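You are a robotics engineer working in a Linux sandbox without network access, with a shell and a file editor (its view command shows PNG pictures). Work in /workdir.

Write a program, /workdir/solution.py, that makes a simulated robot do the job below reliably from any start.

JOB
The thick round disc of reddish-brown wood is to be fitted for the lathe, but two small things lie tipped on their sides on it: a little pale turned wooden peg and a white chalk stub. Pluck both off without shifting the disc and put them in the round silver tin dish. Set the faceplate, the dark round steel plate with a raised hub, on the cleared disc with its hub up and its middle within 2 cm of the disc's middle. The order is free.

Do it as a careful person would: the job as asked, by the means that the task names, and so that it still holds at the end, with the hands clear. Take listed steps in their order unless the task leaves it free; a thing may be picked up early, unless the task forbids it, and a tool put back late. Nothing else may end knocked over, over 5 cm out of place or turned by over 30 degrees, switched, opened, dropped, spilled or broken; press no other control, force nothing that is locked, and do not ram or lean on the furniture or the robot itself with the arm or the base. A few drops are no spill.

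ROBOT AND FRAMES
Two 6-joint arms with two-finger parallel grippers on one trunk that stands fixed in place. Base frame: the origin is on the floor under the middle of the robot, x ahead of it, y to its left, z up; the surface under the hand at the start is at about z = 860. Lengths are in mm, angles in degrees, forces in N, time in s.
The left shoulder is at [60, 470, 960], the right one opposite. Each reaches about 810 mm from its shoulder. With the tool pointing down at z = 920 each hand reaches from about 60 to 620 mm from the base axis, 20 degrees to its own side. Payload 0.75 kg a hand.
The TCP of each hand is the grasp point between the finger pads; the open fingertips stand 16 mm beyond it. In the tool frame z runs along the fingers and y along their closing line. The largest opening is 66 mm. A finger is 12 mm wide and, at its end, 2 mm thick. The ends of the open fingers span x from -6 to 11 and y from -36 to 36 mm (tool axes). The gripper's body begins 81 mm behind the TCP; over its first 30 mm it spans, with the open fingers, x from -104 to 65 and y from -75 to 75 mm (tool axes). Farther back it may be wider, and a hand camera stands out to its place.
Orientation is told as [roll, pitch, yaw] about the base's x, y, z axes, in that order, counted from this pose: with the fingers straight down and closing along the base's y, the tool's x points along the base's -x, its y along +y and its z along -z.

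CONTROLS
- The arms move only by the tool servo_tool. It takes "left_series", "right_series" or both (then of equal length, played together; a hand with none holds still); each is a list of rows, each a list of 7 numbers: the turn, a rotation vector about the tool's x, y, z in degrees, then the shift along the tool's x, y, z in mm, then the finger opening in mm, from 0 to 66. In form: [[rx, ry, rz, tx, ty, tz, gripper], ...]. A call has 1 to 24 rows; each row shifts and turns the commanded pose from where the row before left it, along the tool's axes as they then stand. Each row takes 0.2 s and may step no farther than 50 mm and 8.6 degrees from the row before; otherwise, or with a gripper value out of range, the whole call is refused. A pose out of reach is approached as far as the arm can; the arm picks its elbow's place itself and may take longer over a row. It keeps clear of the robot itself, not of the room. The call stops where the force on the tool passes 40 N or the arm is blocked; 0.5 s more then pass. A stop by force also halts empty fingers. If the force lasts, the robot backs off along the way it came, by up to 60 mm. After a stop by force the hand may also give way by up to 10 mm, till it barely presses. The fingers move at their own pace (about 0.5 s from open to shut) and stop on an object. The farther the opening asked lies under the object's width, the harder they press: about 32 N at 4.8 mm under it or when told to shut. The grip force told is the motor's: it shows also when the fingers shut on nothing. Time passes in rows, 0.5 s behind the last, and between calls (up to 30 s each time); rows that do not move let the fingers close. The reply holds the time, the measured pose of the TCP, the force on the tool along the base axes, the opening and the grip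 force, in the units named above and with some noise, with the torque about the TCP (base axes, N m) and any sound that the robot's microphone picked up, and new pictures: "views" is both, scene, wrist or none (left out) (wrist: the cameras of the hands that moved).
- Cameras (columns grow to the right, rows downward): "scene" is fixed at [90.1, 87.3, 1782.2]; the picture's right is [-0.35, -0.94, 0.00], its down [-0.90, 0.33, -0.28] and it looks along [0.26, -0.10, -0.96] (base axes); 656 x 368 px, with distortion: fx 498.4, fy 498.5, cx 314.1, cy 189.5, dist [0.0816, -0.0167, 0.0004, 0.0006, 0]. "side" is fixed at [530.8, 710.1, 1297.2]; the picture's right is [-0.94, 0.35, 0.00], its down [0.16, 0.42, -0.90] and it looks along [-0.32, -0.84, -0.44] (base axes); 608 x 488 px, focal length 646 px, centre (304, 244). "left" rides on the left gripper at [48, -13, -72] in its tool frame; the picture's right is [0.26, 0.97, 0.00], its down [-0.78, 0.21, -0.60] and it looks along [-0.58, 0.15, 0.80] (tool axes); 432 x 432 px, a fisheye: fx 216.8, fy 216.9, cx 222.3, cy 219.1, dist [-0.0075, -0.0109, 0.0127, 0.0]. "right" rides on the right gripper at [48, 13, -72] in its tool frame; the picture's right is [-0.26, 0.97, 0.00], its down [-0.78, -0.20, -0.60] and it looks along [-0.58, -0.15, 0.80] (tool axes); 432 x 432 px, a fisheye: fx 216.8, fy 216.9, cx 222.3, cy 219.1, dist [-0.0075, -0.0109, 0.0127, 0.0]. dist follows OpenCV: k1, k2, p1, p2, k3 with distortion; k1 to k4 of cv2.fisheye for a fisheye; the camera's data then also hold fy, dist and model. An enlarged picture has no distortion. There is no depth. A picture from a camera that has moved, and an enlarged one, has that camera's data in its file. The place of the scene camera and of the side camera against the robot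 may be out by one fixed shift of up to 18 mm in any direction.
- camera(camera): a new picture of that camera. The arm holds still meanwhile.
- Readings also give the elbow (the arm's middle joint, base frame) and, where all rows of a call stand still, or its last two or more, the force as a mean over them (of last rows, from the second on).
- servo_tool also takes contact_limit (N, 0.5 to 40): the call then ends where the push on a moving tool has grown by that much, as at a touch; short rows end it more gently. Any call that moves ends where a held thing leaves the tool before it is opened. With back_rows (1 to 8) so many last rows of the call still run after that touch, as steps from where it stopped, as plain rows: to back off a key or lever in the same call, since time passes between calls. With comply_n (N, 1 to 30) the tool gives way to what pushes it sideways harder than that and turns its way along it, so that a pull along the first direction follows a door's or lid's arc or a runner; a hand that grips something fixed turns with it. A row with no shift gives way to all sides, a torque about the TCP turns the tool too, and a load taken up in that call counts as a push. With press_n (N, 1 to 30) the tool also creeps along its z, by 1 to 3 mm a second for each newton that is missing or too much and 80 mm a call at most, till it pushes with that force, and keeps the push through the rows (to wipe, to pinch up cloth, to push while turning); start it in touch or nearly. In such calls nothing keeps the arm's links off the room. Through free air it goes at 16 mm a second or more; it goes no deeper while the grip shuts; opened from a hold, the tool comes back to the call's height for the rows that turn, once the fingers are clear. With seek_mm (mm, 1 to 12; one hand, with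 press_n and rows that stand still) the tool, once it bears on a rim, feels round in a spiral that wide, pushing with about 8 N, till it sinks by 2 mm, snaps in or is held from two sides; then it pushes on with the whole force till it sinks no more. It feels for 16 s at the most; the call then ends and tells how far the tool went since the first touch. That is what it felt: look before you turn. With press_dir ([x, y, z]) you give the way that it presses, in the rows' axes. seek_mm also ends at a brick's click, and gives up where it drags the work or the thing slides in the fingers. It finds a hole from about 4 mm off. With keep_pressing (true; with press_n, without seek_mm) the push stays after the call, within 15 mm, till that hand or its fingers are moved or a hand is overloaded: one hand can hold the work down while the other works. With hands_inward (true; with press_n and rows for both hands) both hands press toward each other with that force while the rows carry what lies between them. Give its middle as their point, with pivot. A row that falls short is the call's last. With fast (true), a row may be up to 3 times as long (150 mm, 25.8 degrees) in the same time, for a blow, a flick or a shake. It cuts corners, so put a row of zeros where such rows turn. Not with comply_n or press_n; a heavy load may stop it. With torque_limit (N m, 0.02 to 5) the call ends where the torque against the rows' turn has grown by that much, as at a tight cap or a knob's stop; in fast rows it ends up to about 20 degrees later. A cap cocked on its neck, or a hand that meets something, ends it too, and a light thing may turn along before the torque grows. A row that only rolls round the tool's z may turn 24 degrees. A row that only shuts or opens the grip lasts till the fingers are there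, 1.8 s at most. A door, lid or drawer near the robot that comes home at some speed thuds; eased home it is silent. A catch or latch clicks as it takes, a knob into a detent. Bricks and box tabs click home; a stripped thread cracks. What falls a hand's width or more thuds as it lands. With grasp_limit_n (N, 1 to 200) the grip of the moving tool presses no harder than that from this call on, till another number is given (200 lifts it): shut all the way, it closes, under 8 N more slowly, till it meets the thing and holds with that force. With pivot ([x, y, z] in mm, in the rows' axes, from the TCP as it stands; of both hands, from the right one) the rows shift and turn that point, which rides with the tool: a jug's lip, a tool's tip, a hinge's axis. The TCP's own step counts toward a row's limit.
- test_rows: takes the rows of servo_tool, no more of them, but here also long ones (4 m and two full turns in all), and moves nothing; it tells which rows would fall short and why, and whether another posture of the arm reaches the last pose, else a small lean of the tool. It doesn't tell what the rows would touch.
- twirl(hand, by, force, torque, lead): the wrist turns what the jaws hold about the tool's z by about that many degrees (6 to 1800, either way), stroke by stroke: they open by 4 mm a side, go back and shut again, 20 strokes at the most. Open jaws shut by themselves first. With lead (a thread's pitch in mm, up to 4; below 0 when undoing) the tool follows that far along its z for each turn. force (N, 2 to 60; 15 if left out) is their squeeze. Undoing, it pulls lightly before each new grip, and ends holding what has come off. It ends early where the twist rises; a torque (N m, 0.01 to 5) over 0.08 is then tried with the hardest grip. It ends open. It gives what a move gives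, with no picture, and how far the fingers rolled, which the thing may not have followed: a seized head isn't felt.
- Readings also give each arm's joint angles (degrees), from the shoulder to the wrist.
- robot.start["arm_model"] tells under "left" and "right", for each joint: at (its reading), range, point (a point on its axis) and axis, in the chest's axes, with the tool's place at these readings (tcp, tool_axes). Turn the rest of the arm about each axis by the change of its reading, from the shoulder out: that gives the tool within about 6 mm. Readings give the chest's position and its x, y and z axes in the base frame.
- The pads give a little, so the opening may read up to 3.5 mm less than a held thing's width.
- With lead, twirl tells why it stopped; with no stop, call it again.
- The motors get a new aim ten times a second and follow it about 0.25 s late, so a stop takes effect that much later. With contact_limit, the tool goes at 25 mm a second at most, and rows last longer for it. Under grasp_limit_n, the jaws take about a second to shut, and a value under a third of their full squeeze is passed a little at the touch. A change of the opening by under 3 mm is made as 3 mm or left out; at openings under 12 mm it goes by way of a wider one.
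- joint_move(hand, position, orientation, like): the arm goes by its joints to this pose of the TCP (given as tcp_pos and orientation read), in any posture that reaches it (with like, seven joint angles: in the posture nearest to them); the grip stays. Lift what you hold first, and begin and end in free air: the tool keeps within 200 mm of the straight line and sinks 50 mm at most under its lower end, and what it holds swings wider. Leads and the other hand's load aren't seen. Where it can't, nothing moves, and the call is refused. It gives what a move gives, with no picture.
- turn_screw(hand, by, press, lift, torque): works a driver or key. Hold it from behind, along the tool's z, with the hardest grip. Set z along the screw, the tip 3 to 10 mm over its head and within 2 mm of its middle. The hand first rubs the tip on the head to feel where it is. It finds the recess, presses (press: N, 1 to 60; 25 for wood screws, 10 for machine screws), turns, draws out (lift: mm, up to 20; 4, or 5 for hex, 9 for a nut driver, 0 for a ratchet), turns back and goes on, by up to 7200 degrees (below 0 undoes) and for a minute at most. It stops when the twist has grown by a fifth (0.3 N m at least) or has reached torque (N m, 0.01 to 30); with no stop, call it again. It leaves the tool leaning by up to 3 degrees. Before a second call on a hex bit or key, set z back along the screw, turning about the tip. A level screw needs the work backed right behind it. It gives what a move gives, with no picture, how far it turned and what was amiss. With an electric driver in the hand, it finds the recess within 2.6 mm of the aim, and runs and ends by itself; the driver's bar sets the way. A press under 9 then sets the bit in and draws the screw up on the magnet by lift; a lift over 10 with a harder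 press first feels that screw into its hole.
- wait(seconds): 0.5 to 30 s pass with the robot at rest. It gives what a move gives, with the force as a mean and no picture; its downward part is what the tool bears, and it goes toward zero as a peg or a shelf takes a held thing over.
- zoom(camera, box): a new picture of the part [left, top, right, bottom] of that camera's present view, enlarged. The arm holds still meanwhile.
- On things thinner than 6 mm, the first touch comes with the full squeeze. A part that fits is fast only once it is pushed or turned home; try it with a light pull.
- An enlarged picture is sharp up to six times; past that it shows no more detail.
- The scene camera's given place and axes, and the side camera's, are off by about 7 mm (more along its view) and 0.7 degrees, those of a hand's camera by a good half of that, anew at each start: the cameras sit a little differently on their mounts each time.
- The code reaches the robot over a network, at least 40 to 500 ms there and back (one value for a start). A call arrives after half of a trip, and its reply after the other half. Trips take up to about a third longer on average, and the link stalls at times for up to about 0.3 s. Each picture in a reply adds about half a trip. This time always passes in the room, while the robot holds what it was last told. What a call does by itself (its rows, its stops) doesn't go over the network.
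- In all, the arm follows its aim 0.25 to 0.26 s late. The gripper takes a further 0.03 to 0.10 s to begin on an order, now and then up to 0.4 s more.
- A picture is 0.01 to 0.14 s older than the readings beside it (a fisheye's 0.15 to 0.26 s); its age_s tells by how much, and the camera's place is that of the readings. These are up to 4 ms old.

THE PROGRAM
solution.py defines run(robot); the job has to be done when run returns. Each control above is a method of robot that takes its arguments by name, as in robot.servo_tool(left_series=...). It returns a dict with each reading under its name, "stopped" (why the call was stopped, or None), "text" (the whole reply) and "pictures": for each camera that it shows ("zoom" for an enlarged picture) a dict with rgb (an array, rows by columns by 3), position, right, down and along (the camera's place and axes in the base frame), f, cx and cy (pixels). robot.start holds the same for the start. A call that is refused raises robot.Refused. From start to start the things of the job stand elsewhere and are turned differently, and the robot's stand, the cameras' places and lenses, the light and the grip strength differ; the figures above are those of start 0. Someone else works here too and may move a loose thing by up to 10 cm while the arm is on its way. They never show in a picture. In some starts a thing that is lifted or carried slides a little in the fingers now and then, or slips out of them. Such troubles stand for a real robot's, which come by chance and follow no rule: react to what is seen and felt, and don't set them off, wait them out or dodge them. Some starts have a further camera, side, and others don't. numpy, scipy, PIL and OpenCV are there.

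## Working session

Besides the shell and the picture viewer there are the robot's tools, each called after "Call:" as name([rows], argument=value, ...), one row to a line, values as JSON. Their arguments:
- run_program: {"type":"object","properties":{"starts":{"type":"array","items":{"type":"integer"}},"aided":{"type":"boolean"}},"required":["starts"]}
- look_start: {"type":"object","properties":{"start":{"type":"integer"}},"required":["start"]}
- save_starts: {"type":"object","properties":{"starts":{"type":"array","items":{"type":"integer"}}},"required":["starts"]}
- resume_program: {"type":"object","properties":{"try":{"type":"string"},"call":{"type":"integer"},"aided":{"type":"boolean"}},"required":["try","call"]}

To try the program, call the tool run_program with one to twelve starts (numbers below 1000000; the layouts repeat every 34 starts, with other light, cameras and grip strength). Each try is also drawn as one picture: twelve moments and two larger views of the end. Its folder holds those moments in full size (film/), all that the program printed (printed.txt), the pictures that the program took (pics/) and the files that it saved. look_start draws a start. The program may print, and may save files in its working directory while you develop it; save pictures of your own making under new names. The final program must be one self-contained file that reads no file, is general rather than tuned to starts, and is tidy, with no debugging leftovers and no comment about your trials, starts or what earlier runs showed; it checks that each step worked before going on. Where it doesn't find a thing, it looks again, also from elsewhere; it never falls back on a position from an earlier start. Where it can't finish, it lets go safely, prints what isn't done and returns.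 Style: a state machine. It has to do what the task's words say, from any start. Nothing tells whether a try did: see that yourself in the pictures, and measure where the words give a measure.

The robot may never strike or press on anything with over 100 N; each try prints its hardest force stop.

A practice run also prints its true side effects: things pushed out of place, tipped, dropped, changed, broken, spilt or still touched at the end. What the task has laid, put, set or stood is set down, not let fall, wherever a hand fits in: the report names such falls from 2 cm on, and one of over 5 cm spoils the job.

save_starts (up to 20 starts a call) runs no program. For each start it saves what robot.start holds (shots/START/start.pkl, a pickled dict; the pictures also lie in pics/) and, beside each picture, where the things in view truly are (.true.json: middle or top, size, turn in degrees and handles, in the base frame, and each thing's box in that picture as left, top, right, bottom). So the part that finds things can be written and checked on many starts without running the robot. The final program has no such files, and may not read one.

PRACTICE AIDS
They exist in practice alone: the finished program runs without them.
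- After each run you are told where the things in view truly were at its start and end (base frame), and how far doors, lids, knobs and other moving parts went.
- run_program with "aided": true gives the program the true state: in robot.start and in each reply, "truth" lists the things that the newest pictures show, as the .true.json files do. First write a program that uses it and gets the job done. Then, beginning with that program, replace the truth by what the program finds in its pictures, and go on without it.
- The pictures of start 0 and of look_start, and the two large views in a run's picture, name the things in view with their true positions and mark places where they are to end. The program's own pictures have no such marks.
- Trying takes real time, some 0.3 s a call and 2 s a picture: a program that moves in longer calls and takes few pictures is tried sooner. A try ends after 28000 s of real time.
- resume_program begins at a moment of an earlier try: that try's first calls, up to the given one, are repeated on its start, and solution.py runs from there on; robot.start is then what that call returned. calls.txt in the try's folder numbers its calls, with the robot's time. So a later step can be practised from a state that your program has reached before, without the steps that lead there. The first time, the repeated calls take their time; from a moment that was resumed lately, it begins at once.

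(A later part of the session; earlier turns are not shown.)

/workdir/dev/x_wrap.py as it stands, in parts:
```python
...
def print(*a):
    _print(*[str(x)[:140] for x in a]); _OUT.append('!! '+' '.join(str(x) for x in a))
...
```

Call:
run_program(starts=[33,34,35,36,37,38,39,40,41,42,43,44], aided=true)

```text
start 33: the program ran to its end; ended at 138 s after 79 calls; force stops 0; side effects: none; picture: runs/016_start33/film.png
truly, at the start (base frame, mm): small turned peg middle [400.0, 49.0, 922.0], turned -90.0 degrees; tin dish middle [406.0, -105.0, 878.0], turned 126.0 degrees; chalk stub middle [335.0, 50.0, 920.0], turned -90.0 degrees; lathe faceplate middle [340.0, 286.0, 874.0], turned -160.0 degrees; cherry bowl blank middle [370.0, 50.0, 885.0], turned -90.0 degrees; speed dial middle [532.0, 444.0, 967.0], turned to 0.0 degrees (shut 0.0, open 270.0); maple blank middle [600.0, -30.0, 880.0], turned 2.0 degrees; cherry blank middle [605.0, -105.0, 880.0], turned -3.0 degrees; pencil middle [600.0, -180.0, 864.0], turned -5.0 degrees; lathe switch middle [538.0, 491.0, 965.0], turned to -16.0 degrees (shut -16.0, open 16.0); sliding caliper middle [564.0, -330.0, 863.0], turned 90.0 degrees
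truly, at the end (base frame, mm): small turned peg middle [415.0, -111.0, 888.0], turned -84.0 degrees; tin dish middle [406.0, -105.0, 878.0], turned 126.0 degrees; chalk stub middle [390.0, -108.0, 874.0], turned -88.0 degrees; lathe faceplate middle [371.0, 48.0, 924.0], turned 161.0 degrees; cherry bowl blank middle [371.0, 50.0, 885.0], turned -90.0 degrees; lathe switch middle [538.0, 491.0, 965.0], turned to -16.0 degrees (shut -16.0, open 16.0); speed dial middle [532.0, 444.0, 967.0], turned to 0.0 degrees (shut 0.0, open 270.0); caliper slider middle [555.0, -391.0, 864.0], slid to -0.0 (shut 0.0, open 120.0); tailstock screw handwheel middle [650.0, 560.0, 1129.0], turned to -0.0 degrees (shut 0.0, open 360.0); clump of shavings before the tailstock middle [558.0, 628.0, 869.0], turned -90.0 degrees; sliding caliper middle [564.0, -330.0, 863.0], turned 90.0 degrees; tool rest base lever middle [554.0, 789.0, 1000.0], turned to -0.0 degrees (shut 0.0, open 60.0); tailstock middle [655.0, 666.0, 1068.0], slid to 0.0 (shut 0.0, open 200.0); half-inch copper pipe middle [615.0, -345.0, 868.0], turned -89.0 degrees
truly, parts that move: speed dial turns from 0 (shut) to 270 (open) degrees: 0 at the start, 0 to 0 on the way, 0 at the end; lathe switch turns from -16 (shut) to 16 (open) degrees: -16 at the start, -16 to -16 on the way, -16 at the end; caliper slider slides from 0 (shut) to 120 (open) mm: -0 at the start, -0 to -0 on the way, -0 at the end; tailstock screw handwheel turns from 0 (shut) to 360 (open) degrees: -0 at the start, -0 to -0 on the way, -0 at the end; tool rest base lever turns from 0 (shut) to 60 (open) degrees: -0 at the start, -0 to -0 on the way, -0 at the end; tailstock slides from 0 (shut) to 200 (open) mm: 0 at the start, 0 to 0 on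 the way, 0 at the end; tool rest post lever turns from 0 (shut) to 70 (open) degrees: 0 at the start, 0 to 0 on the way, 0 at the end

start 34: the program ran to its end; ended at 132 s after 78 calls; force stops 0; side effects: none; picture: runs/016_start34/film.png
truly, at the start (base frame, mm): small turned peg middle [400.0, -51.0, 922.0], turned -90.0 degrees; tin dish middle [324.0, -197.0, 878.0], turned 4.0 degrees; chalk stub middle [335.0, -50.0, 920.0], turned -90.0 degrees; lathe faceplate middle [458.0, 252.0, 874.0], turned 26.0 degrees; cherry bowl blank middle [370.0, -50.0, 885.0], turned -90.0 degrees; speed dial middle [532.0, 344.0, 967.0], turned to 0.0 degrees (shut 0.0, open 270.0); maple blank middle [600.0, -130.0, 880.0], turned 2.0 degrees; cherry blank middle [605.0, -205.0, 880.0], turned -3.0 degrees; lathe switch middle [537.0, 392.0, 965.0], turned to -16.0 degrees (shut -16.0, open 16.0); pencil middle [600.0, -280.0, 864.0], turned -5.0 degrees
truly, at the end (base frame, mm): small turned peg middle [332.0, -202.0, 888.0], turned -82.0 degrees; tin dish middle [323.0, -197.0, 878.0], turned 3.0 degrees; chalk stub middle [307.0, -201.0, 874.0], turned -83.0 degrees; lathe faceplate middle [370.0, -51.0, 924.0], turned -52.0 degrees; cherry bowl blank middle [370.0, -50.0, 885.0], turned -90.0 degrees; lathe switch middle [537.0, 392.0, 965.0], turned to -16.0 degrees (shut -16.0, open 16.0); speed dial middle [532.0, 344.0, 967.0], turned to 0.0 degrees (shut 0.0, open 270.0); caliper slider middle [556.0, -491.0, 864.0], slid to -0.0 (shut 0.0, open 120.0); clump of shavings before the tailstock middle [558.0, 528.0, 869.0], turned -90.0 degrees; sliding caliper middle [564.0, -430.0, 863.0], turned 90.0 degrees; half-inch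 copper pipe middle [615.0, -445.0, 868.0], turned -89.0 degrees; pencil middle [600.0, -280.0, 864.0], turned -5.0 degrees
truly, parts that move: speed dial turns from 0 (shut) to 270 (open) degrees: 0 at the start, 0 to 0 on the way, 0 at the end; lathe switch turns from -16 (shut) to 16 (open) degrees: -16 at the start, -16 to -16 on the way, -16 at the end; caliper slider slides from 0 (shut) to 120 (open) mm: -0 at the start, -0 to -0 on the way, -0 at the end; tailstock slides from 0 (shut) to 200 (open) mm: 0 at the start, 0 to 0 on the way, 0 at the end; tool rest base lever turns from 0 (shut) to 60 (open) degrees: -0 at the start, -0 to -0 on the way, -0 at the end; tool rest post lever turns from 0 (shut) to 70 (open) degrees: 0 at the start, 0 to 0 on the way, 0 at the end; tailstock screw handwheel turns from 0 (shut) to 360 (open) degrees: -0 at the start, -0 to -0 on the way, -0 at the end; tool rest turns from -60 (shut) to 60 (open) degrees: -0 at the start, -0 to -0 on the way, -0 at the end

start 35: the program ran to its end; ended at 171 s after 96 calls; force stops 0; side effects: none; picture: runs/016_start35/film.png
truly, at the start (base frame, mm): small turned peg middle [450.0, -1.0, 922.0], turned -90.0 degrees; tin dish middle [393.0, -237.0, 878.0], turned -162.0 degrees; chalk stub middle [385.0, 0.0, 920.0], turned -90.0 degrees; lathe faceplate middle [498.0, 136.0, 874.0], turned 103.0 degrees; cherry bowl blank middle [420.0, 0.0, 885.0], turned -90.0 degrees; speed dial middle [582.0, 394.0, 967.0], turned to 0.0 degrees (shut 0.0, open 270.0)
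truly, at the end (base frame, mm): small turned peg middle [398.0, -244.0, 888.0], turned -98.0 degrees; tin dish middle [391.0, -237.0, 878.0], turned -162.0 degrees; chalk stub middle [377.0, -234.0, 874.0], turned -93.0 degrees; lathe faceplate middle [422.0, 0.0, 924.0], turned 57.0 degrees; cherry bowl blank middle [421.0, 0.0, 885.0], turned -90.0 degrees; lathe switch middle [588.0, 441.0, 965.0], turned to -16.0 degrees (shut -16.0, open 16.0); speed dial middle [582.0, 394.0, 967.0], turned to 0.0 degrees (shut 0.0, open 270.0); caliper slider middle [605.0, -441.0, 864.0], slid to -0.0 (shut 0.0, open 120.0); sliding caliper middle [614.0, -380.0, 863.0], turned 90.0 degrees; clump of shavings before the tailstock middle [608.0, 578.0, 869.0], turned -90.0 degrees; tailstock screw handwheel middle [700.0, 510.0, 1129.0], turned to -0.0 degrees (shut 0.0, open 360.0); tailstock middle [705.0, 616.0, 1068.0], slid to 0.0 (shut 0.0, open 200.0)
truly, parts that move: speed dial turns from 0 (shut) to 270 (open) degrees: 0 at the start, 0 to 0 on the way, 0 at the end; lathe switch turns from -16 (shut) to 16 (open) degrees: -16 at the start, -16 to -16 on the way, -16 at the end; tailstock screw handwheel turns from 0 (shut) to 360 (open) degrees: -0 at the start, -0 to -0 on the way, -0 at the end; tailstock slides from 0 (shut) to 200 (open) mm: 0 at the start, 0 to 0 on the way, 0 at the end; tool rest post lever turns from 0 (shut) to 70 (open) degrees: 0 at the start, 0 to 0 on the way, 0 at the end; tool rest base lever turns from 0 (shut) to 60 (open) degrees: -0 at the start, -0 to -0 on the way, -0 at the end; caliper slider slides from 0 (shut) to 120 (open) mm: -0 at the start, -0 to -0 on the way, -0 at the end
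In state carry: stopped in row 7 (left hand): the held thing left the tool; the commanded pose is now the measured one

start 36: the program ran to its end; ended at 219 s after 115 calls; force stops 0; side effects: none; picture: runs/016_start36/film.png
truly, at the start (base frame, mm): small turned peg middle [400.0, -51.0, 922.0], turned -90.0 degrees; tin dish middle [368.0, -205.0, 878.0], turned -111.0 degrees; chalk stub middle [335.0, -50.0, 920.0], turned -90.0 degrees; lathe faceplate middle [265.0, 223.0, 874.0], turned -17.0 degrees; cherry bowl blank middle [370.0, -50.0, 885.0], turned -90.0 degrees; maple blank middle [600.0, -130.0, 880.0], turned 2.0 degrees; cherry blank middle [605.0, -205.0, 880.0], turned -3.0 degrees; pencil middle [600.0, -280.0, 864.0], turned -5.0 degrees; speed dial middle [532.0, 344.0, 967.0], turned to 0.0 degrees (shut 0.0, open 270.0); lathe switch middle [538.0, 391.0, 965.0], turned to -16.0 degrees (shut -16.0, open 16.0); sliding caliper middle [564.0, -430.0, 863.0], turned 90.0 degrees; spindle gouge middle [711.0, 87.0, 877.0], turned -1.0 degrees
truly, at the end (base frame, mm): small turned peg middle [378.0, -211.0, 888.0], turned -85.0 degrees; tin dish middle [368.0, -205.0, 878.0], turned -111.0 degrees; chalk stub middle [356.0, -207.0, 874.0], turned -77.0 degrees; lathe faceplate middle [371.0, -49.0, 924.0], turned -58.0 degrees; cherry bowl blank middle [370.0, -50.0, 885.0], turned -90.0 degrees; lathe switch middle [538.0, 391.0, 965.0], turned to -16.0 degrees (shut -16.0, open 16.0); speed dial middle [532.0, 344.0, 967.0], turned to 0.0 degrees (shut 0.0, open 270.0); tool rest base lever middle [554.0, 689.0, 1000.0], turned to -0.0 degrees (shut 0.0, open 60.0); clump of shavings before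 the tailstock middle [558.0, 528.0, 869.0], turned -90.0 degrees; tool rest post lever middle [587.0, 676.0, 1060.0], turned to 0.0 degrees (shut 0.0, open 70.0); caliper slider middle [555.0, -491.0, 864.0], slid to -0.0 (shut 0.0, open 120.0); sliding caliper middle [564.0, -430.0, 863.0], turned 90.0 degrees; tailstock screw handwheel middle [650.0, 460.0, 1129.0], turned to -0.0 degrees (shut 0.0, open 360.0); clump of shavings on the lathe bed by the tailstoc middle [619.0, 659.0, 1014.0], turned -90.0 degrees; tool rest middle [601.0, 704.0, 1104.0], turned to -0.0 degrees (shut -60.0, open 60.0); tailstock middle [655.0, 566.0, 1068.0], slid to 0.0 (shut 0.0, open 200.0)
truly, parts that move: speed dial turns from 0 (shut) to 270 (open) degrees: 0 at the start, 0 to 0 on the way, 0 at the end; lathe switch turns from -16 (shut) to 16 (open) degrees: -16 at the start, -16 to -16 on the way, -16 at the end; caliper slider slides from 0 (shut) to 120 (open) mm: -0 at the start, -0 to -0 on the way, -0 at the end; tool rest base lever turns from 0 (shut) to 60 (open) degrees: -0 at the start, -0 to -0 on the way, -0 at the end; tool rest post lever turns from 0 (shut) to 70 (open) degrees: 0 at the start, 0 to 0 on the way, 0 at the end; tailstock screw handwheel turns from 0 (shut) to 360 (open) degrees: -0 at the start, -0 to -0 on the way, -0 at the end; tool rest turns from -60 (shut) to 60 (open) degrees: -0 at the start, -0 to -0 on the way, -0 at the end; tailstock slides from 0 (shut) to 200 (open) mm: 0 at the start, 0 to 0 on the way, 0 at the end
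In state carry: stopped in row 7 (left hand): the held thing left the tool; the commanded pose is now the measured one
In state carry: stopped in row 7 (left hand): the held thing left the tool; the commanded pose is now the measured one

start 37: the program ran to its end; ended at 146 s after 79 calls; force stops 0; side effects: none; picture: runs/016_start37/film.png
truly, at the start (base frame, mm): small turned peg middle [400.0, 99.0, 922.0], turned -90.0 degrees; tin dish middle [378.0, -211.0, 878.0], turned 79.0 degrees; chalk stub middle [335.0, 100.0, 920.0], turned -90.0 degrees; lathe faceplate middle [442.0, 382.0, 874.0], turned 18.0 degrees; cherry bowl blank middle [370.0, 100.0, 885.0], turned -90.0 degrees; speed dial middle [532.0, 494.0, 967.0], turned to 0.0 degrees (shut 0.0, open 270.0); maple blank middle [600.0, 20.0, 880.0], turned 2.0 degrees; cherry blank middle [605.0, -55.0, 880.0], turned -3.0 degrees; lathe switch middle [537.0, 542.0, 965.0], turned to -16.0 degrees (shut -16.0, open 16.0); pencil middle [600.0, -130.0, 864.0], turned -5.0 degrees; spindle gouge middle [711.0, 237.0, 877.0], turned -1.0 degrees; sliding caliper middle [564.0, -280.0, 863.0], turned 90.0 degrees
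truly, at the end (base frame, mm): small turned peg middle [389.0, -215.0, 888.0], turned -73.0 degrees; tin dish middle [378.0, -211.0, 878.0], turned 79.0 degrees; chalk stub middle [364.0, -223.0, 874.0], turned -90.0 degrees; lathe faceplate middle [370.0, 99.0, 924.0], turned -25.0 degrees; cherry bowl blank middle [370.0, 100.0, 885.0], turned -90.0 degrees; speed dial middle [532.0, 494.0, 967.0], turned to 0.0 degrees (shut 0.0, open 270.0); caliper slider middle [556.0, -341.0, 864.0], slid to -0.0 (shut 0.0, open 120.0); clump of shavings before the tailstock middle [558.0, 678.0, 869.0], turned -90.0 degrees; sliding caliper middle [564.0, -280.0, 863.0], turned 90.0 degrees; tool rest base lever middle [554.0, 839.0, 1000.0], turned to -0.0 degrees (shut 0.0, open 60.0)
truly, parts that move: speed dial turns from 0 (shut) to 270 (open) degrees: 0 at the start, 0 to 0 on the way, 0 at the end; lathe switch turns from -16 (shut) to 16 (open) degrees: -16 at the start, -16 to -16 on the way, -16 at the end; caliper slider slides from 0 (shut) to 120 (open) mm: -0 at the start, -0 to -0 on the way, -0 at the end; tailstock slides from 0 (shut) to 200 (open) mm: 0 at the start, 0 to 0 on the way, 0 at the end; tool rest base lever turns from 0 (shut) to 60 (open) degrees: -0 at the start, -0 to -0 on the way, -0 at the end; tailstock screw handwheel turns from 0 (shut) to 360 (open) degrees: -0 at the start, -0 to -0 on the way, -0 at the end

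start 38: the program ran to its end; ended at 155 s after 78 calls; force stops 0; side effects: none; picture: runs/016_start38/film.png
truly, at the start (base frame, mm): small turned peg middle [450.0, -1.0, 922.0], turned -90.0 degrees; tin dish middle [342.0, -234.0, 878.0], turned -139.0 degrees; chalk stub middle [385.0, 0.0, 920.0], turned -90.0 degrees; lathe faceplate middle [342.0, 289.0, 874.0], turned 126.0 degrees; cherry bowl blank middle [420.0, 0.0, 885.0], turned -90.0 degrees; maple blank middle [650.0, -80.0, 880.0], turned 2.0 degrees
truly, at the end (base frame, mm): small turned peg middle [349.0, -238.0, 888.0], turned -70.0 degrees; tin dish middle [341.0, -234.0, 878.0], turned -139.0 degrees; chalk stub middle [323.0, -241.0, 874.0], turned -82.0 degrees; lathe faceplate middle [421.0, -2.0, 924.0], turned 84.0 degrees; cherry bowl blank middle [420.0, 0.0, 885.0], turned -90.0 degrees; caliper slider middle [605.0, -441.0, 864.0], slid to -0.0 (shut 0.0, open 120.0); sliding caliper middle [614.0, -380.0, 863.0], turned 90.0 degrees
truly, parts that move: caliper slider slides from 0 (shut) to 120 (open) mm: -0 at the start, -0 to -0 on the way, -0 at the end; tailstock screw handwheel turns from 0 (shut) to 360 (open) degrees: -0 at the start, -0 to -0 on the way, -0 at the end; tailstock slides from 0 (shut) to 200 (open) mm: 0 at the start, 0 to 0 on the way, 0 at the end; lathe switch turns from -16 (shut) to 16 (open) degrees: -16 at the start, -16 to -16 on the way, -16 at the end; speed dial turns from 0 (shut) to 270 (open) degrees: 0 at the start, 0 to 0 on the way, 0 at the end; tool rest base lever turns from 0 (shut) to 60 (open) degrees: -0 at the start, -0 to -0 on the way, -0 at the end; tool rest post lever turns from 0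 (shut) to 70 (open) degrees: 0 at the start, 0 to 0 on the way, 0 at the end

start 39: the program ran to its end; ended at 180 s after 105 calls; force stops 0; side effects: none; picture: runs/016_start39/film.png
truly, at the start (base frame, mm): small turned peg middle [400.0, -1.0, 922.0], turned -90.0 degrees; tin dish middle [378.0, -167.0, 878.0], turned -176.0 degrees; chalk stub middle [335.0, 0.0, 920.0], turned -90.0 degrees; lathe faceplate middle [290.0, 306.0, 874.0], turned -108.0 degrees; cherry bowl blank middle [370.0, 0.0, 885.0], turned -90.0 degrees; speed dial middle [532.0, 394.0, 967.0], turned to 0.0 degrees (shut 0.0, open 270.0); maple blank middle [600.0, -80.0, 880.0], turned 2.0 degrees; cherry blank middle [605.0, -155.0, 880.0], turned -3.0 degrees; spindle gouge middle [711.0, 137.0, 877.0], turned -1.0 degrees; pencil middle [600.0, -230.0, 864.0], turned -5.0 degrees
truly, at the end (base frame, mm): small turned peg middle [383.0, -176.0, 888.0], turned -105.0 degrees; tin dish middle [377.0, -167.0, 878.0], turned -176.0 degrees; chalk stub middle [363.0, -170.0, 874.0], turned -90.0 degrees; lathe faceplate middle [371.0, -1.0, 924.0], turned -172.0 degrees; cherry bowl blank middle [370.0, 0.0, 885.0], turned -90.0 degrees; caliper slider middle [556.0, -441.0, 864.0], slid to -0.0 (shut 0.0, open 120.0); sliding caliper middle [564.0, -380.0, 863.0], turned 90.0 degrees; half-inch copper pipe middle [615.0, -395.0, 868.0], turned -89.0 degrees
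truly, parts that move: speed dial turns from 0 (shut) to 270 (open) degrees: 0 at the start, 0 to 0 on the way, 0 at the end; caliper slider slides from 0 (shut) to 120 (open) mm: -0 at the start, -0 to -0 on the way, -0 at the end; tailstock screw handwheel turns from 0 (shut) to 360 (open) degrees: -0 at the start, -0 to -0 on the way, -0 at the end; tool rest base lever turns from 0 (shut) to 60 (open) degrees: -0 at the start, -0 to -0 on the way, -0 at the end; tailstock slides from 0 (shut) to 200 (open) mm: 0 at the start, 0 to 0 on the way, 0 at the end; lathe switch turns from -16 (shut) to 16 (open) degrees: -16 at the start, -16 to -16 on the way, -16 at the end; tool rest post lever turns from 0 (shut) to 70 (open) degrees: 0 at the start, 0 to 0 on the way, 0 at the end
In state reach: the faceplate has moved
In state carry: stopped in row 7 (left hand): the held thing left the tool; the commanded pose is now the measured one

start 40: the program ran to its end; ended at 130 s after 77 calls; force stops 0; side effects: none; picture: runs/016_start40/film.png
truly, at the start (base frame, mm): small turned peg middle [450.0, -51.0, 922.0], turned -90.0 degrees; tin dish middle [395.0, -286.0, 878.0], turned 110.0 degrees; chalk stub middle [385.0, -50.0, 920.0], turned -90.0 degrees; lathe faceplate middle [487.0, 167.0, 874.0], turned -143.0 degrees; cherry bowl blank middle [420.0, -50.0, 885.0], turned -90.0 degrees; speed dial middle [582.0, 344.0, 967.0], turned to 0.0 degrees (shut 0.0, open 270.0); lathe switch middle [587.0, 392.0, 965.0], turned to -16.0 degrees (shut -16.0, open 16.0)
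truly, at the end (base frame, mm): small turned peg middle [401.0, -293.0, 888.0], turned -94.0 degrees; tin dish middle [393.0, -286.0, 878.0], turned 109.0 degrees; chalk stub middle [379.0, -284.0, 874.0], turned -93.0 degrees; lathe faceplate middle [419.0, -49.0, 924.0], turned 171.0 degrees; cherry bowl blank middle [420.0, -50.0, 885.0], turned -90.0 degrees; lathe switch middle [587.0, 392.0, 965.0], turned to -16.0 degrees (shut -16.0, open 16.0); speed dial middle [582.0, 344.0, 967.0], turned to 0.0 degrees (shut 0.0, open 270.0); tool rest base lever middle [604.0, 689.0, 1000.0], turned to -0.0 degrees (shut 0.0, open 60.0); clump of shavings before the tailstock middle [608.0, 528.0, 869.0], turned -90.0 degrees; caliper slider middle [606.0, -491.0, 864.0], slid to -0.0 (shut 0.0, open 120.0); tool rest post lever middle [637.0, 676.0, 1060.0], turned to 0.0 degrees (shut 0.0, open 70.0); sliding caliper middle [614.0, -430.0, 863.0], turned 90.0 degrees; tailstock screw handwheel middle [699.0, 460.0, 1129.0], turned to -0.0 degrees (shut 0.0, open 360.0); tool rest middle [651.0, 704.0, 1104.0], turned to -0.0 degrees (shut -60.0, open 60.0); clump of shavings on the lathe bed by the tailstoc middle [669.0, 659.0, 1014.0], turned -90.0 degrees; tailstock middle [705.0, 567.0, 1068.0], slid to 0.0 (shut 0.0, open 200.0)
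truly, parts that move: speed dial turns from 0 (shut) to 270 (open) degrees: 0 at the start, 0 to 0 on the way, 0 at the end; lathe switch turns from -16 (shut) to 16 (open) degrees: -16 at the start, -16 to -16 on the way, -16 at the end; caliper slider slides from 0 (shut) to 120 (open) mm: -0 at the start, -0 to -0 on the way, -0 at the end; tool rest base lever turns from 0 (shut) to 60 (open) degrees: -0 at the start, -0 to -0 on the way, -0 at the end; tool rest post lever turns from 0 (shut) to 70 (open) degrees: 0 at the start, 0 to 0 on the way, 0 at the end; tool rest turns from -60 (shut) to 60 (open) degrees: -0 at the start, -0 to -0 on the way, -0 at the end; tailstock screw handwheel turns from 0 (shut) to 360 (open) degrees: -0 at the start, -0 to -0 on the way, -0 at the end; tailstock slides from 0 (shut) to 200 (open) mm: 0 at the start, 0 to 0 on the way, 0 at the end

start 41: the program ran to its end; ended at 135 s after 86 calls; force stops 0; side effects: none; picture: runs/016_start41/film.png
truly, at the start (base frame, mm): small turned peg middle [400.0, 49.0, 922.0], turned -90.0 degrees; tin dish middle [410.0, -110.0, 878.0], turned 151.0 degrees; chalk stub middle [335.0, 50.0, 920.0], turned -90.0 degrees; lathe faceplate middle [289.0, 332.0, 874.0], turned 146.0 degrees; cherry bowl blank middle [370.0, 50.0, 885.0], turned -90.0 degrees; speed dial middle [532.0, 444.0, 967.0], turned to 0.0 degrees (shut 0.0, open 270.0); lathe switch middle [538.0, 491.0, 965.0], turned to -16.0 degrees (shut -16.0, open 16.0); tailstock screw handwheel middle [650.0, 560.0, 1129.0], turned to -0.0 degrees (shut 0.0, open 360.0); spindle gouge middle [711.0, 187.0, 877.0], turned -1.0 degrees; maple blank middle [600.0, -30.0, 880.0], turned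 2.0 degrees; roughing gouge middle [711.0, 255.0, 877.0], turned 2.0 degrees; cherry blank middle [605.0, -105.0, 880.0], turned -3.0 degrees; clump of shavings before the tailstock middle [558.0, 628.0, 869.0], turned -90.0 degrees; tailstock middle [655.0, 666.0, 1068.0], slid to 0.0 (shut 0.0, open 200.0); pencil middle [600.0, -180.0, 864.0], turned -5.0 degrees; parting tool middle [711.0, 119.0, 877.0], turned 1.0 degrees
truly, at the end (base frame, mm): small turned peg middle [417.0, -118.0, 888.0], turned -99.0 degrees; tin dish middle [410.0, -110.0, 878.0], turned 151.0 degrees; chalk stub middle [397.0, -111.0, 874.0], turned -90.0 degrees; lathe faceplate middle [370.0, 50.0, 924.0], turned 106.0 degrees; cherry bowl blank middle [370.0, 50.0, 885.0], turned -90.0 degrees; speed dial middle [532.0, 444.0, 967.0], turned to 0.0 degrees (shut 0.0, open 270.0); lathe switch middle [538.0, 491.0, 965.0], turned to -16.0 degrees (shut -16.0, open 16.0); caliper slider middle [555.0, -391.0, 864.0], slid to -0.0 (shut 0.0, open 120.0); clump of shavings before the tailstock middle [558.0, 628.0, 869.0], turned -90.0 degrees; tailstock screw handwheel middle [650.0, 560.0, 1129.0], turned to -0.0 degrees (shut 0.0, open 360.0); sliding caliper middle [564.0, -330.0, 863.0], turned 90.0 degrees; tailstock middle [655.0, 666.0, 1068.0], slid to 0.0 (shut 0.0, open 200.0); half-inch copper pipe middle [615.0, -345.0, 868.0], turned -89.0 degrees; clump of shavings on the lathe bed by the tailstoc middle [619.0, 759.0, 1014.0], turned -90.0 degrees
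truly, parts that move: speed dial turns from 0 (shut) to 270 (open) degrees: 0 at the start, 0 to 0 on the way, 0 at the end; lathe switch turns from -16 (shut) to 16 (open) degrees: -16 at the start, -16 to -16 on the way, -16 at the end; tailstock screw handwheel turns from 0 (shut) to 360 (open) degrees: -0 at the start, -0 to -0 on the way, -0 at the end; tailstock slides from 0 (shut) to 200 (open) mm: 0 at the start, 0 to 0 on the way, 0 at the end; caliper slider slides from 0 (shut) to 120 (open) mm: -0 at the start, -0 to -0 on the way, -0 at the end; tool rest base lever turns from 0 (shut) to 60 (open) degrees: -0 at the start, -0 to -0 on the way, -0 at the end; tool rest post lever turns from 0 (shut) to 70 (open) degrees: 0 at the start, 0 to 0 on the way, 0 at the end
In state reach: the faceplate has moved

start 42: the program ran to its end; ended at 143 s after 78 calls; force stops 0; side effects: none; picture: runs/016_start42/film.png
truly, at the start (base frame, mm): small turned peg middle [400.0, -1.0, 922.0], turned -90.0 degrees; tin dish middle [423.0, -276.0, 878.0], turned 147.0 degrees; chalk stub middle [335.0, 0.0, 920.0], turned -90.0 degrees; lathe faceplate middle [419.0, 299.0, 874.0], turned -179.0 degrees; cherry bowl blank middle [370.0, 0.0, 885.0], turned -90.0 degrees; maple blank middle [600.0, -80.0, 880.0], turned 2.0 degrees; cherry blank middle [605.0, -155.0, 880.0], turned -3.0 degrees; pencil middle [600.0, -230.0, 864.0], turned -5.0 degrees; speed dial middle [532.0, 394.0, 967.0], turned to 0.0 degrees (shut 0.0, open 270.0)
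truly, at the end (base frame, mm): small turned peg middle [430.0, -283.0, 888.0], turned -96.0 degrees; tin dish middle [423.0, -276.0, 878.0], turned 147.0 degrees; chalk stub middle [409.0, -278.0, 874.0], turned -86.0 degrees; lathe faceplate middle [372.0, -3.0, 924.0], turned 130.0 degrees; cherry bowl blank middle [370.0, 0.0, 885.0], turned -90.0 degrees; lathe switch middle [538.0, 441.0, 965.0], turned to -16.0 degrees (shut -16.0, open 16.0); speed dial middle [532.0, 394.0, 967.0], turned to 0.0 degrees (shut 0.0, open 270.0); caliper slider middle [555.0, -441.0, 864.0], slid to -0.0 (shut 0.0, open 120.0); clump of shavings before the tailstock middle [558.0, 578.0, 869.0], turned -90.0 degrees; sliding caliper middle [564.0, -380.0, 863.0], turned 90.0 degrees; tailstock screw handwheel middle [650.0, 510.0, 1129.0], turned to -0.0 degrees (shut 0.0, open 360.0); half-inch copper pipe middle [615.0, -395.0, 868.0], turned -89.0 degrees
truly, parts that move: speed dial turns from 0 (shut) to 270 (open) degrees: 0 at the start, 0 to 0 on the way, 0 at the end; caliper slider slides from 0 (shut) to 120 (open) mm: -0 at the start, -0 to -0 on the way, -0 at the end; lathe switch turns from -16 (shut) to 16 (open) degrees: -16 at the start, -16 to -16 on the way, -16 at the end; tailstock screw handwheel turns from 0 (shut) to 360 (open) degrees: -0 at the start, -0 to -0 on the way, -0 at the end; tool rest base lever turns from 0 (shut) to 60 (open) degrees: -0 at the start, -0 to -0 on the way, -0 at the end; tool rest post lever turns from 0 (shut) to 70 (open) degrees: 0 at the start, 0 to 0 on the way, 0 at the end; tailstock slides from 0 (shut) to 200 (open) mm: 0 at the start, 0 to 0 on the way, 0 at the end; tool rest turns from -60 (shut) to 60 (open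) degrees: -0 at the start, -0 to -0 on the way, -0 at the end

start 43: the program ran to its end; ended at 154 s after 83 calls; force stops 0; side effects: none; picture: runs/016_start43/film.png
truly, at the start (base frame, mm): small turned peg middle [400.0, -1.0, 922.0], turned -90.0 degrees; tin dish middle [321.0, -155.0, 878.0], turned 118.0 degrees; chalk stub middle [335.0, 0.0, 920.0], turned -90.0 degrees; lathe faceplate middle [370.0, 229.0, 874.0], turned -2.0 degrees; cherry bowl blank middle [370.0, 0.0, 885.0], turned -90.0 degrees; maple blank middle [600.0, -80.0, 880.0], turned 2.0 degrees; cherry blank middle [605.0, -155.0, 880.0], turned -3.0 degrees; pencil middle [600.0, -230.0, 864.0], turned -5.0 degrees; speed dial middle [532.0, 394.0, 967.0], turned to 0.0 degrees (shut 0.0, open 270.0)
truly, at the end (base frame, mm): small turned peg middle [327.0, -160.0, 888.0], turned -86.0 degrees; tin dish middle [320.0, -155.0, 878.0], turned 118.0 degrees; chalk stub middle [305.0, -160.0, 874.0], turned -81.0 degrees; lathe faceplate middle [370.0, -1.0, 924.0], turned -53.0 degrees; cherry bowl blank middle [370.0, 0.0, 885.0], turned -90.0 degrees; lathe switch middle [537.0, 442.0, 965.0], turned to -16.0 degrees (shut -16.0, open 16.0); speed dial middle [532.0, 394.0, 967.0], turned to 0.0 degrees (shut 0.0, open 270.0); caliper slider middle [556.0, -441.0, 864.0], slid to -0.0 (shut 0.0, open 120.0); clump of shavings before the tailstock middle [558.0, 578.0, 869.0], turned -90.0 degrees; sliding caliper middle [564.0, -380.0, 863.0], turned 90.0 degrees; tailstock screw handwheel middle [649.0, 510.0, 1129.0], turned to -0.0 degrees (shut 0.0, open 360.0); tool rest base lever middle [554.0, 739.0, 1000.0], turned to -0.0 degrees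 (shut 0.0, open 60.0); tailstock middle [655.0, 617.0, 1068.0], slid to 0.0 (shut 0.0, open 200.0); half-inch copper pipe middle [615.0, -395.0, 868.0], turned -89.0 degrees; clump of shavings before the tool rest middle [545.0, 788.0, 868.0], turned -90.0 degrees; tailstock lever middle [716.0, 594.0, 1045.0], turned to -0.0 degrees (shut 0.0, open 60.0)
truly, parts that move: speed dial turns from 0 (shut) to 270 (open) degrees: 0 at the start, 0 to 0 on the way, 0 at the end; caliper slider slides from 0 (shut) to 120 (open) mm: -0 at the start, -0 to -0 on the way, -0 at the end; lathe switch turns from -16 (shut) to 16 (open) degrees: -16 at the start, -16 to -16 on the way, -16 at the end; tailstock screw handwheel turns from 0 (shut) to 360 (open) degrees: -0 at the start, -0 to -0 on the way, -0 at the end; tool rest base lever turns from 0 (shut) to 60 (open) degrees: -0 at the start, -0 to -0 on the way, -0 at the end; tailstock slides from 0 (shut) to 200 (open) mm: 0 at the start, 0 to 0 on the way, 0 at the end; tool rest base slides from 0 (shut) to 30 (open) mm: 0 at the start, 0 to 0 on the way, 0 at the end; tool rest post lever turns from 0 (shut) to 70 (open) degrees: 0 at the start, 0 to 0 on the way, 0 at the end
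In state reach: the faceplate has moved

start 44: the program ran to its end; ended at 140 s after 78 calls; force stops 0; side effects: none; picture: runs/016_start44/film.png
truly, at the start (base frame, mm): small turned peg middle [400.0, 49.0, 922.0], turned -90.0 degrees; tin dish middle [288.0, -137.0, 878.0], turned -165.0 degrees; chalk stub middle [335.0, 50.0, 920.0], turned -90.0 degrees; lathe faceplate middle [334.0, 365.0, 874.0], turned 163.0 degrees; cherry bowl blank middle [370.0, 50.0, 885.0], turned -90.0 degrees; speed dial middle [532.0, 444.0, 967.0], turned to 0.0 degrees (shut 0.0, open 270.0); maple blank middle [600.0, -30.0, 880.0], turned 2.0 degrees; cherry blank middle [605.0, -105.0, 880.0], turned -3.0 degrees; pencil middle [600.0, -180.0, 864.0], turned -5.0 degrees; lathe switch middle [538.0, 491.0, 965.0], turned to -16.0 degrees (shut -16.0, open 16.0); sliding caliper middle [564.0, -330.0, 863.0], turned 90.0 degrees
truly, at the end (base frame, mm): small turned peg middle [294.0, -145.0, 888.0], turned -94.0 degrees; tin dish middle [288.0, -137.0, 878.0], turned -165.0 degrees; chalk stub middle [273.0, -139.0, 874.0], turned -85.0 degrees; lathe faceplate middle [373.0, 51.0, 924.0], turned 118.0 degrees; cherry bowl blank middle [371.0, 51.0, 885.0], turned -90.0 degrees; lathe switch middle [538.0, 491.0, 965.0], turned to -16.0 degrees (shut -16.0, open 16.0); speed dial middle [532.0, 444.0, 967.0], turned to 0.0 degrees (shut 0.0, open 270.0); caliper slider middle [555.0, -391.0, 864.0], slid to -0.0 (shut 0.0, open 120.0); clump of shavings before the tailstock middle [558.0, 628.0, 869.0], turned -90.0 degrees; tailstock screw handwheel middle [650.0, 560.0, 1129.0], turned to -0.0 degrees (shut 0.0, open 360.0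); sliding caliper middle [564.0, -330.0, 863.0], turned 90.0 degrees; tool rest base lever middle [554.0, 789.0, 1000.0], turned to -0.0 degrees (shut 0.0, open 60.0); tailstock middle [655.0, 666.0, 1068.0], slid to 0.0 (shut 0.0, open 200.0); half-inch copper pipe middle [615.0, -345.0, 868.0], turned -89.0 degrees
truly, parts that move: speed dial turns from 0 (shut) to 270 (open) degrees: 0 at the start, 0 to 0 on the way, 0 at the end; lathe switch turns from -16 (shut) to 16 (open) degrees: -16 at the start, -16 to -16 on the way, -16 at the end; caliper slider slides from 0 (shut) to 120 (open) mm: -0 at the start, -0 to -0 on the way, -0 at the end; tailstock screw handwheel turns from 0 (shut) to 360 (open) degrees: -0 at the start, -0 to -0 on the way, -0 at the end; tool rest base lever turns from 0 (shut) to 60 (open) degrees: -0 at the start, -0 to -0 on the way, -0 at the end; tailstock slides from 0 (shut) to 200 (open) mm: 0 at the start, 0 to 0 on the way, 0 at the end
```

```bash
cd /workdir; cp dev/sol.py dev/sol_v2.py; python3 dev/stats.py '016_*' | cut -c1-170; grep -n "TRUE disc\|TRUE dish" runs/016_*/trace.txt; for r in runs/016_* runs/015_start2[789] runs/015_start30; do echo $r; sed -n '/lower faceplate/,/release/p' $r/trace.txt | grep "miss\|load" | cut -c1-150; done
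```

```text
016_start35 carry:faceplate !! In state carry: stopped in row 7 (left hand): the held thing left the tool; the commanded pose is now the measured one
016_start35 search:faceplate 73 MISS faceplate on disc
016_start36 carry:faceplate !! In state carry: stopped in row 7 (left hand): the held thing left the tool; the commanded pose is now the measured one
016_start36 search:faceplate 74 MISS faceplate on disc
016_start36 carry:faceplate !! In state carry: stopped in row 7 (left hand): the held thing left the tool; the commanded pose is now the measured one
016_start39 reach:faceplate !! In state reach: the faceplate has moved
016_start39 carry:faceplate !! In state carry: stopped in row 7 (left hand): the held thing left the tool; the commanded pose is now the measured one
016_start41 reach:faceplate !! In state reach: the faceplate has moved
016_start43 reach:faceplate !! In state reach: the faceplate has moved
MISSV lower:chalk 12 min [-1.6 -2.5 -0.4  0.8  0.8  4.6] max [1.7 0.7 0.8 4.1 3.5 7.3]
MISSV lower:faceplate 12 min [ -2.   -0.5  -4.    1.2 -22.5  -0.1] max [-0.1  2.8 -0.4 16.9 -1.6 11.4]
MISSV lower:peg 12 min [-1.5 -1.1 -1.2  0.8  0.4  5.3] max [1.4 1.1 1.  3.7 3.7 7. ]
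MISSV reach:chalk 12 min [ -1.1  -1.2  -1.3 -12.  -23.7  -2.7] max [1.4 0.8 2.8 4.5 5.  6.6]
MISSV reach:faceplate 17 min [ -3.   -0.8  -3.2 -13.1  -7.5  -3.1] max [ 1.   1.8  1.6 13.1  9.5  8.7]
MISSV reach:peg 15 min [ -1.1  -1.3  -4.1 -20.9 -22.1  -4.4] max [1.4 1.7 3.5 6.3 5.6 6.8]
OFF chalk max xy 12.8 z -23.5 -20.8
OFF faceplate max xy 2.6 z 6.6 7.3
OFF peg max xy 12.0 z -7.8 -2.8
carry:chalk dish                       n= 12 sup min 0.92 (start38) med 0.97 seen min 0.71
carry:faceplate disc                   n= 12 sup min 0.93 (start38) med 0.96 seen min 0.51
carry:peg dish                         n= 12 sup min 0.93 (start38) med 0.99 seen min 0.40
confirm:chalk chalk on dish            n= 12 sup min 0.74 (start36) med 0.81 seen min 0.74
confirm:chalk dish                     n= 12 sup min 0.85 (start43) med 0.88 seen min 0.90
confirm:faceplate disc                 n= 12 sup min 0.89 (start40) med 0.92 seen min 0.89
confirm:faceplate faceplate on disc    n= 12 sup min 0.77 (start41) med 0.81 seen min 0.73
confirm:peg dish                       n= 12 sup min 0.86 (start41) med 0.89 seen min 0.86
confirm:peg peg on dish                n= 12 sup min 0.85 (start42) med 0.89 seen min 0.85
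find:chalk chalk on disc               n= 12 sup min 0.80 (start35) med 0.83 seen min 0.80
find:chalk disc                        n= 24 sup min 0.79 (start40) med 0.90 seen min 0.78
find:chalk peg on disc                 n= 12 sup min 0.87 (start37) med 0.90 seen min 0.87
find:faceplate faceplate               n= 16 sup min 0.67 (start36) med 0.91 seen min 0.92
find:peg disc                          n= 12 sup min 0.89 (start35) med 0.95 seen min 0.89
find:peg peg on disc                   n= 12 sup min 0.85 (start39) med 0.90 seen min 0.85
lower:chalk dish                       n= 24 sup min 0.90 (start36) med 0.95 seen min 0.57
lower:faceplate disc                   n= 24 sup min 0.88 (start38) med 0.96 seen min 0.43
lower:peg dish                         n= 24 sup min 0.85 (start38) med 0.97 seen min 0.35
reach:chalk chalk on disc              n= 36 sup min 0.81 (start34) med 0.87 seen min 0.81
reach:chalk disc                       n= 36 sup min 0.70 (start37) med 0.94 seen min 0.49
reach:faceplate faceplate              n= 53 sup min 0.72 (start36) med 0.97 seen min 0.67
reach:peg disc                         n= 36 sup min 0.74 (start37) med 0.91 seen min 0.40
reach:peg peg on disc                  n= 36 sup min 0.64 (start37) med 0.86 seen min 0.66
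search:faceplate disc                  n=  2 sup min 0.94 (start35) med 0.95 seen min 0.61
search:faceplate faceplate             n=  4 sup min 0.73 (start36) med 0.82 seen min 0.65
runs/016_start33
  load 1.00/0.81 shift [-0.  -0.1 -0. ] axis [-22.2   0.5 -52.8] was [-22.4   0.5 -52.7]
  miss [-0.8  2.3 -3.8] F [ 2.8 -2.6  8.8] az -54 lean 23
  load 0.76/0.70 shift [ 0.9 -0.  -1. ] axis [-13.4   0.7 -55.7] was [-22.2   0.5 -52.8]
runs/016_start34
  load 1.00/0.83 shift [-0.1 -0.  -0. ] axis [-28.1  -0.  -49.9] was [-28.2   0.  -49.9]
  miss [-0.3  0.9 -3.6] F [ 1.5 -3.1  5.4] az -58 lean 30
  load None shift [0. 0. 0.] axis [-28.1  -0.  -49.9] was [-28.1  -0.  -49.9]
runs/016_start35
  load 1.00/0.85 shift [-0.  -0.1  0. ] axis [-22.9  -0.1 -52.5] was [-22.9  -0.2 -52.5]
  miss [-1.   0.  -3.9] F [ 5.6 -6.2 11.4] az -52 lean 24
  load None shift [0. 0. 0.] axis [-22.9  -0.1 -52.5] was [-22.9  -0.1 -52.5]
runs/016_start36
  load 0.97/0.83 shift [-0.3  0.   0.1] axis [-22.9   0.  -52.5] was [-22.9   0.3 -52.5]
  miss [-2.   0.1 -2.1] F [ 13.9 -18.9   5.4] az -59 lean 24
  load 0.91/0.77 shift [ 0.5 -0.2 -0.4] axis [-24.    0.7 -52. ] was [-22.9   0.  -52.5]
runs/016_start37
  load 1.00/0.74 shift [ 0.1 -0.1  0.1] axis [-27.2  -0.2 -50.4] was [-27.   -0.3 -50.5]
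  miss [-0.8  0.8 -3.4] F [ 2.7 -2.2  6. ] az -49 lean 28
  load 0.77/0.64 shift [ 1.1 -0.2 -1.3] axis [-20.   -0.3 -53.7] was [-27.2  -0.2 -50.4]
runs/016_start38
  load 0.99/0.81 shift [-0.1 -0.1  0. ] axis [-22.9   0.6 -52.5] was [-22.9   0.7 -52.5]
  miss [-1.5  1.3 -3.7] F [ 1.8 -3.   7.4] az -53 lean 24
  load 0.77/0.72 shift [ 1.  -0.1 -0.8] axis [-15.2   0.6 -55.2] was [-22.9   0.6 -52.5]
runs/016_start39
  load 0.95/0.77 shift [-0.2  0.  -0.1] axis [-22.2   0.  -52.8] was [-22.5   0.1 -52.7]
  miss [-0.1  1.9 -3.4] F [ 4.9 -7.2  9. ] az -57 lean 23
  load 0.96/0.79 shift [ 0.2 -0.1 -0.1] axis [-22.9   0.4 -52.5] was [-22.2   0.  -52.8]
runs/016_start40
  load 0.99/0.85 shift [ 0.1  0.2 -0.2] axis [-23.3  -0.  -52.4] was [-23.1  -0.  -52.4]
  miss [-0.7  0.4 -0.4] F [ 16.9 -22.5  -0.1] az -55 lean 30
  load 0.76/0.70 shift [ 2.  -0.2 -1.2] axis [-19.6  -0.2 -53.8] was [-23.3  -0.  -52.4]
runs/016_start41
  load 0.97/0.80 shift [-0. -0. -0.] axis [-22.6   0.3 -52.6] was [-22.6   0.3 -52.6]
  miss [-0.1  0.2 -3.6] F [ 1.2 -2.3  4. ] az -54 lean 23
  load 0.76/0.75 shift [ 0.9 -0.  -0.7] axis [-14.4   0.5 -55.5] was [-22.6   0.3 -52.6]
runs/016_start42
  load 1.00/0.75 shift [ 0.1 -0.1  0.2] axis [-22.6   0.6 -52.6] was [-22.4   0.4 -52.7]
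  miss [-1.3  2.8 -3.5] F [ 5.8 -6.7  9.1] az -56 lean 24
  load 0.78/0.74 shift [ 1. -0. -1.] axis [-15.    1.  -55.3] was [-22.6   0.6 -52.6]
runs/016_start43
  load 0.93/0.79 shift [ 0.1 -0.1  0.1] axis [-22.6  -0.2 -52.6] was [-22.5  -0.4 -52.7]
  miss [-0.2  0.7 -4. ] F [ 2.8 -3.2  4.6] az -57 lean 24
  load None shift [0. 0. 0.] axis [-22.6  -0.2 -52.6] was [-22.6  -0.2 -52.6]
runs/016_start44
  load 0.99/0.75 shift [-0.  -0.1  0. ] axis [-22.5  -0.2 -52.7] was [-22.5  -0.2 -52.7]
  miss [-1.9 -0.5 -3.2] F [ 1.9 -1.6  6.6] az -54 lean 23
  load 0.75/0.70 shift [ 1.2 -0.3 -0.9] axis [-14.8   0.9 -55.3] was [-22.5  -0.2 -52.7]
runs/015_start27
  load 0.99/0.81 shift [-0.1  0.   0. ] axis [-24.3   0.5 -51.9] was [-24.3   0.6 -51.9]
  miss [ 0.6  1.8 -3.7] F [ 2.  -2.2  4. ] az -53 lean 25
  load None shift [0. 0. 0.] axis [-24.3   0.5 -51.9] was [-24.3   0.5 -51.9]
runs/015_start28
  load 1.00/0.81 shift [-0.1 -0.  -0.1] axis [-22.3  -0.3 -52.8] was [-22.4  -0.3 -52.7]
  miss [ 0.1  1.6 -3.1] F [ 5.  -5.   9.7] az -49 lean 23
  load None shift [0. 0. 0.] axis [-22.3  -0.3 -52.8] was [-22.3  -0.3 -52.8]
runs/015_start29
  load None shift [0. 0. 0.] axis [-22.8  -0.3 -52.6] was [-22.8  -0.3 -52.6]
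  miss [ -4.3   1.1 -14.6] F [ 11.  -17.5   8.6] az -59 lean 25
  load None shift [0. 0. 0.] axis [-22.8  -0.3 -52.6] was [-22.8  -0.3 -52.6]
runs/015_start30
  load 1.00/0.83 shift [0.1 0.  0.1] axis [-23.1   0.2 -52.4] was [-23.1   0.1 -52.4]
  miss [-0.8  2.3 -4.1] F [ 3.7 -7.   7.3] az -54 lean 24
  load 0.76/0.74 shift [ 1.1 -0.1 -1.2] axis [-15.1   0.  -55.3] was [-23.1   0.2 -52.4]
```

```bash
cd /workdir; ls runs/016_start37; head -c 900 runs/016_start37/calls.txt; echo; python3 - <<'EOF'
import glob,re,numpy as np
R=[]
for f in sorted(glob.glob('/workdir/runs/01[2356]_*/trace.txt')):
    st=''
    for line in open(f):
        m=re.match(r'\[\d+\] (\w+) (\w+)',line)
        if m: st=m[1]+':'+m[2]
        m=re.match(r'\s+miss \[(.*?)\] F \[(.*?)\] (.*)',line)
        if m:
            F=np.array(m[2].split(),float); R.append((np.linalg.norm(F),f.split('/')[-2],st,m[2],m[3]))
for r in sorted(R)[::-1][:20]: print(round(r[0],1),*r[1:])
print(np.percentile([r[0] for r in R],[50,75,90,99]))
EOF
```

```text
calls.txt
film
film.png
log.pkl
pics
printed.txt
solution.py
trace.txt
1 3.8 s servo_tool
2 4.7 s joint_move
3 7.1 s servo_tool
4 8.1 s joint_move
5 8.3 s camera
6 8.9 s zoom
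7 9.6 s zoom
8 10.3 s zoom
9 15.4 s servo_tool
10 16.3 s servo_tool
11 19.9 s servo_tool
12 20.8 s servo_tool
13 23.5 s servo_tool
14 24.4 s servo_tool
15 26.9 s servo_tool
16 28.4 s servo_tool
17 29.2 s servo_tool
18 31.9 s servo_tool
19 34.0 s servo_tool
20 38.0 s servo_tool
21 38.9 s servo_tool
22 42.0 s servo_tool
23 42.9 s servo_tool
24 45.2 s servo_tool
25 46.9 s servo_tool
26 47.8 s servo_tool
27 49.5 s servo_tool
28 51.6 s servo_tool
29 52.9 s servo_tool
30 53.8 s servo_tool
31 56.1 s servo_tool
32 59.1 s servo_tool
33 60.0 s servo_tool
34 63.3 s servo_tool
35 64.2 s servo_tool
36 67.0 s servo_tool
37 67.9 s servo_tool
38 70.3 s servo_tool
39 71.8 s servo_tool
40 72.8 s servo_tool
41 75.3 s servo_tool
42 76.9 s servo_tool
43 81.0 s servo_tool
44 81.9 s servo_tool
45 84.2 s serv
28.9 016_start35 reach:peg -20.9 -19.5  -4.4 az 94 lean 27
28.8 012_start3 reach:peg -16.2 -23.8  -1.6 az 93 lean 42
28.3 013_start21 reach:peg -17.6 -21.9  -3.  az 90 lean 30
28.1 016_start40 lower:faceplate  16.9 -22.5  -0.1 az -55 lean 30
27.4 016_start41 reach:peg -16.  -22.1  -2.7 az 93 lean 26
27.3 015_start30 reach:peg -21.4 -16.9   1.1 az 104 lean 27
27.2 016_start37 reach:peg -16.2 -21.8  -1.9 az 93 lean 42
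27.1 015_start30 reach:peg -16.4 -21.5  -2.3 az 94 lean 30
27.0 013_start14 reach:peg -15.6 -21.9  -1.9 az 91 lean 30
26.7 016_start37 reach:chalk -12.  -23.7  -2.7 az 93 lean 27
26.5 015_start26 reach:peg -15.4 -21.4  -2.4 az 87 lean 27
25.7 013_start24 lower:faceplate  13.6 -21.7   2.  az -56 lean 23
25.4 012_start4 reach:peg -17.9 -17.9  -2.1 az 89 lean 27
24.1 016_start36 lower:faceplate  13.9 -18.9   5.4 az -59 lean 24
23.5 013_start23 reach:peg -14.7 -18.3  -1.4 az 96 lean 27
23.2 013_start19 reach:peg -15.1 -17.2  -3.8 az 90 lean 27
23.0 015_start31 reach:peg -14.5 -17.8  -1.5 az 90 lean 27
23.0 015_start28 reach:peg -15.7 -16.8  -0.1 az 90 lean 39
22.8 015_start27 reach:peg -13.9 -18.   -1.7 az 87 lean 27
22.4 016_start44 reach:peg -13.9 -17.6  -0.1 az 89 lean 30
[ 7.78524245 12.33076103 21.95513559 28.22547509]
```

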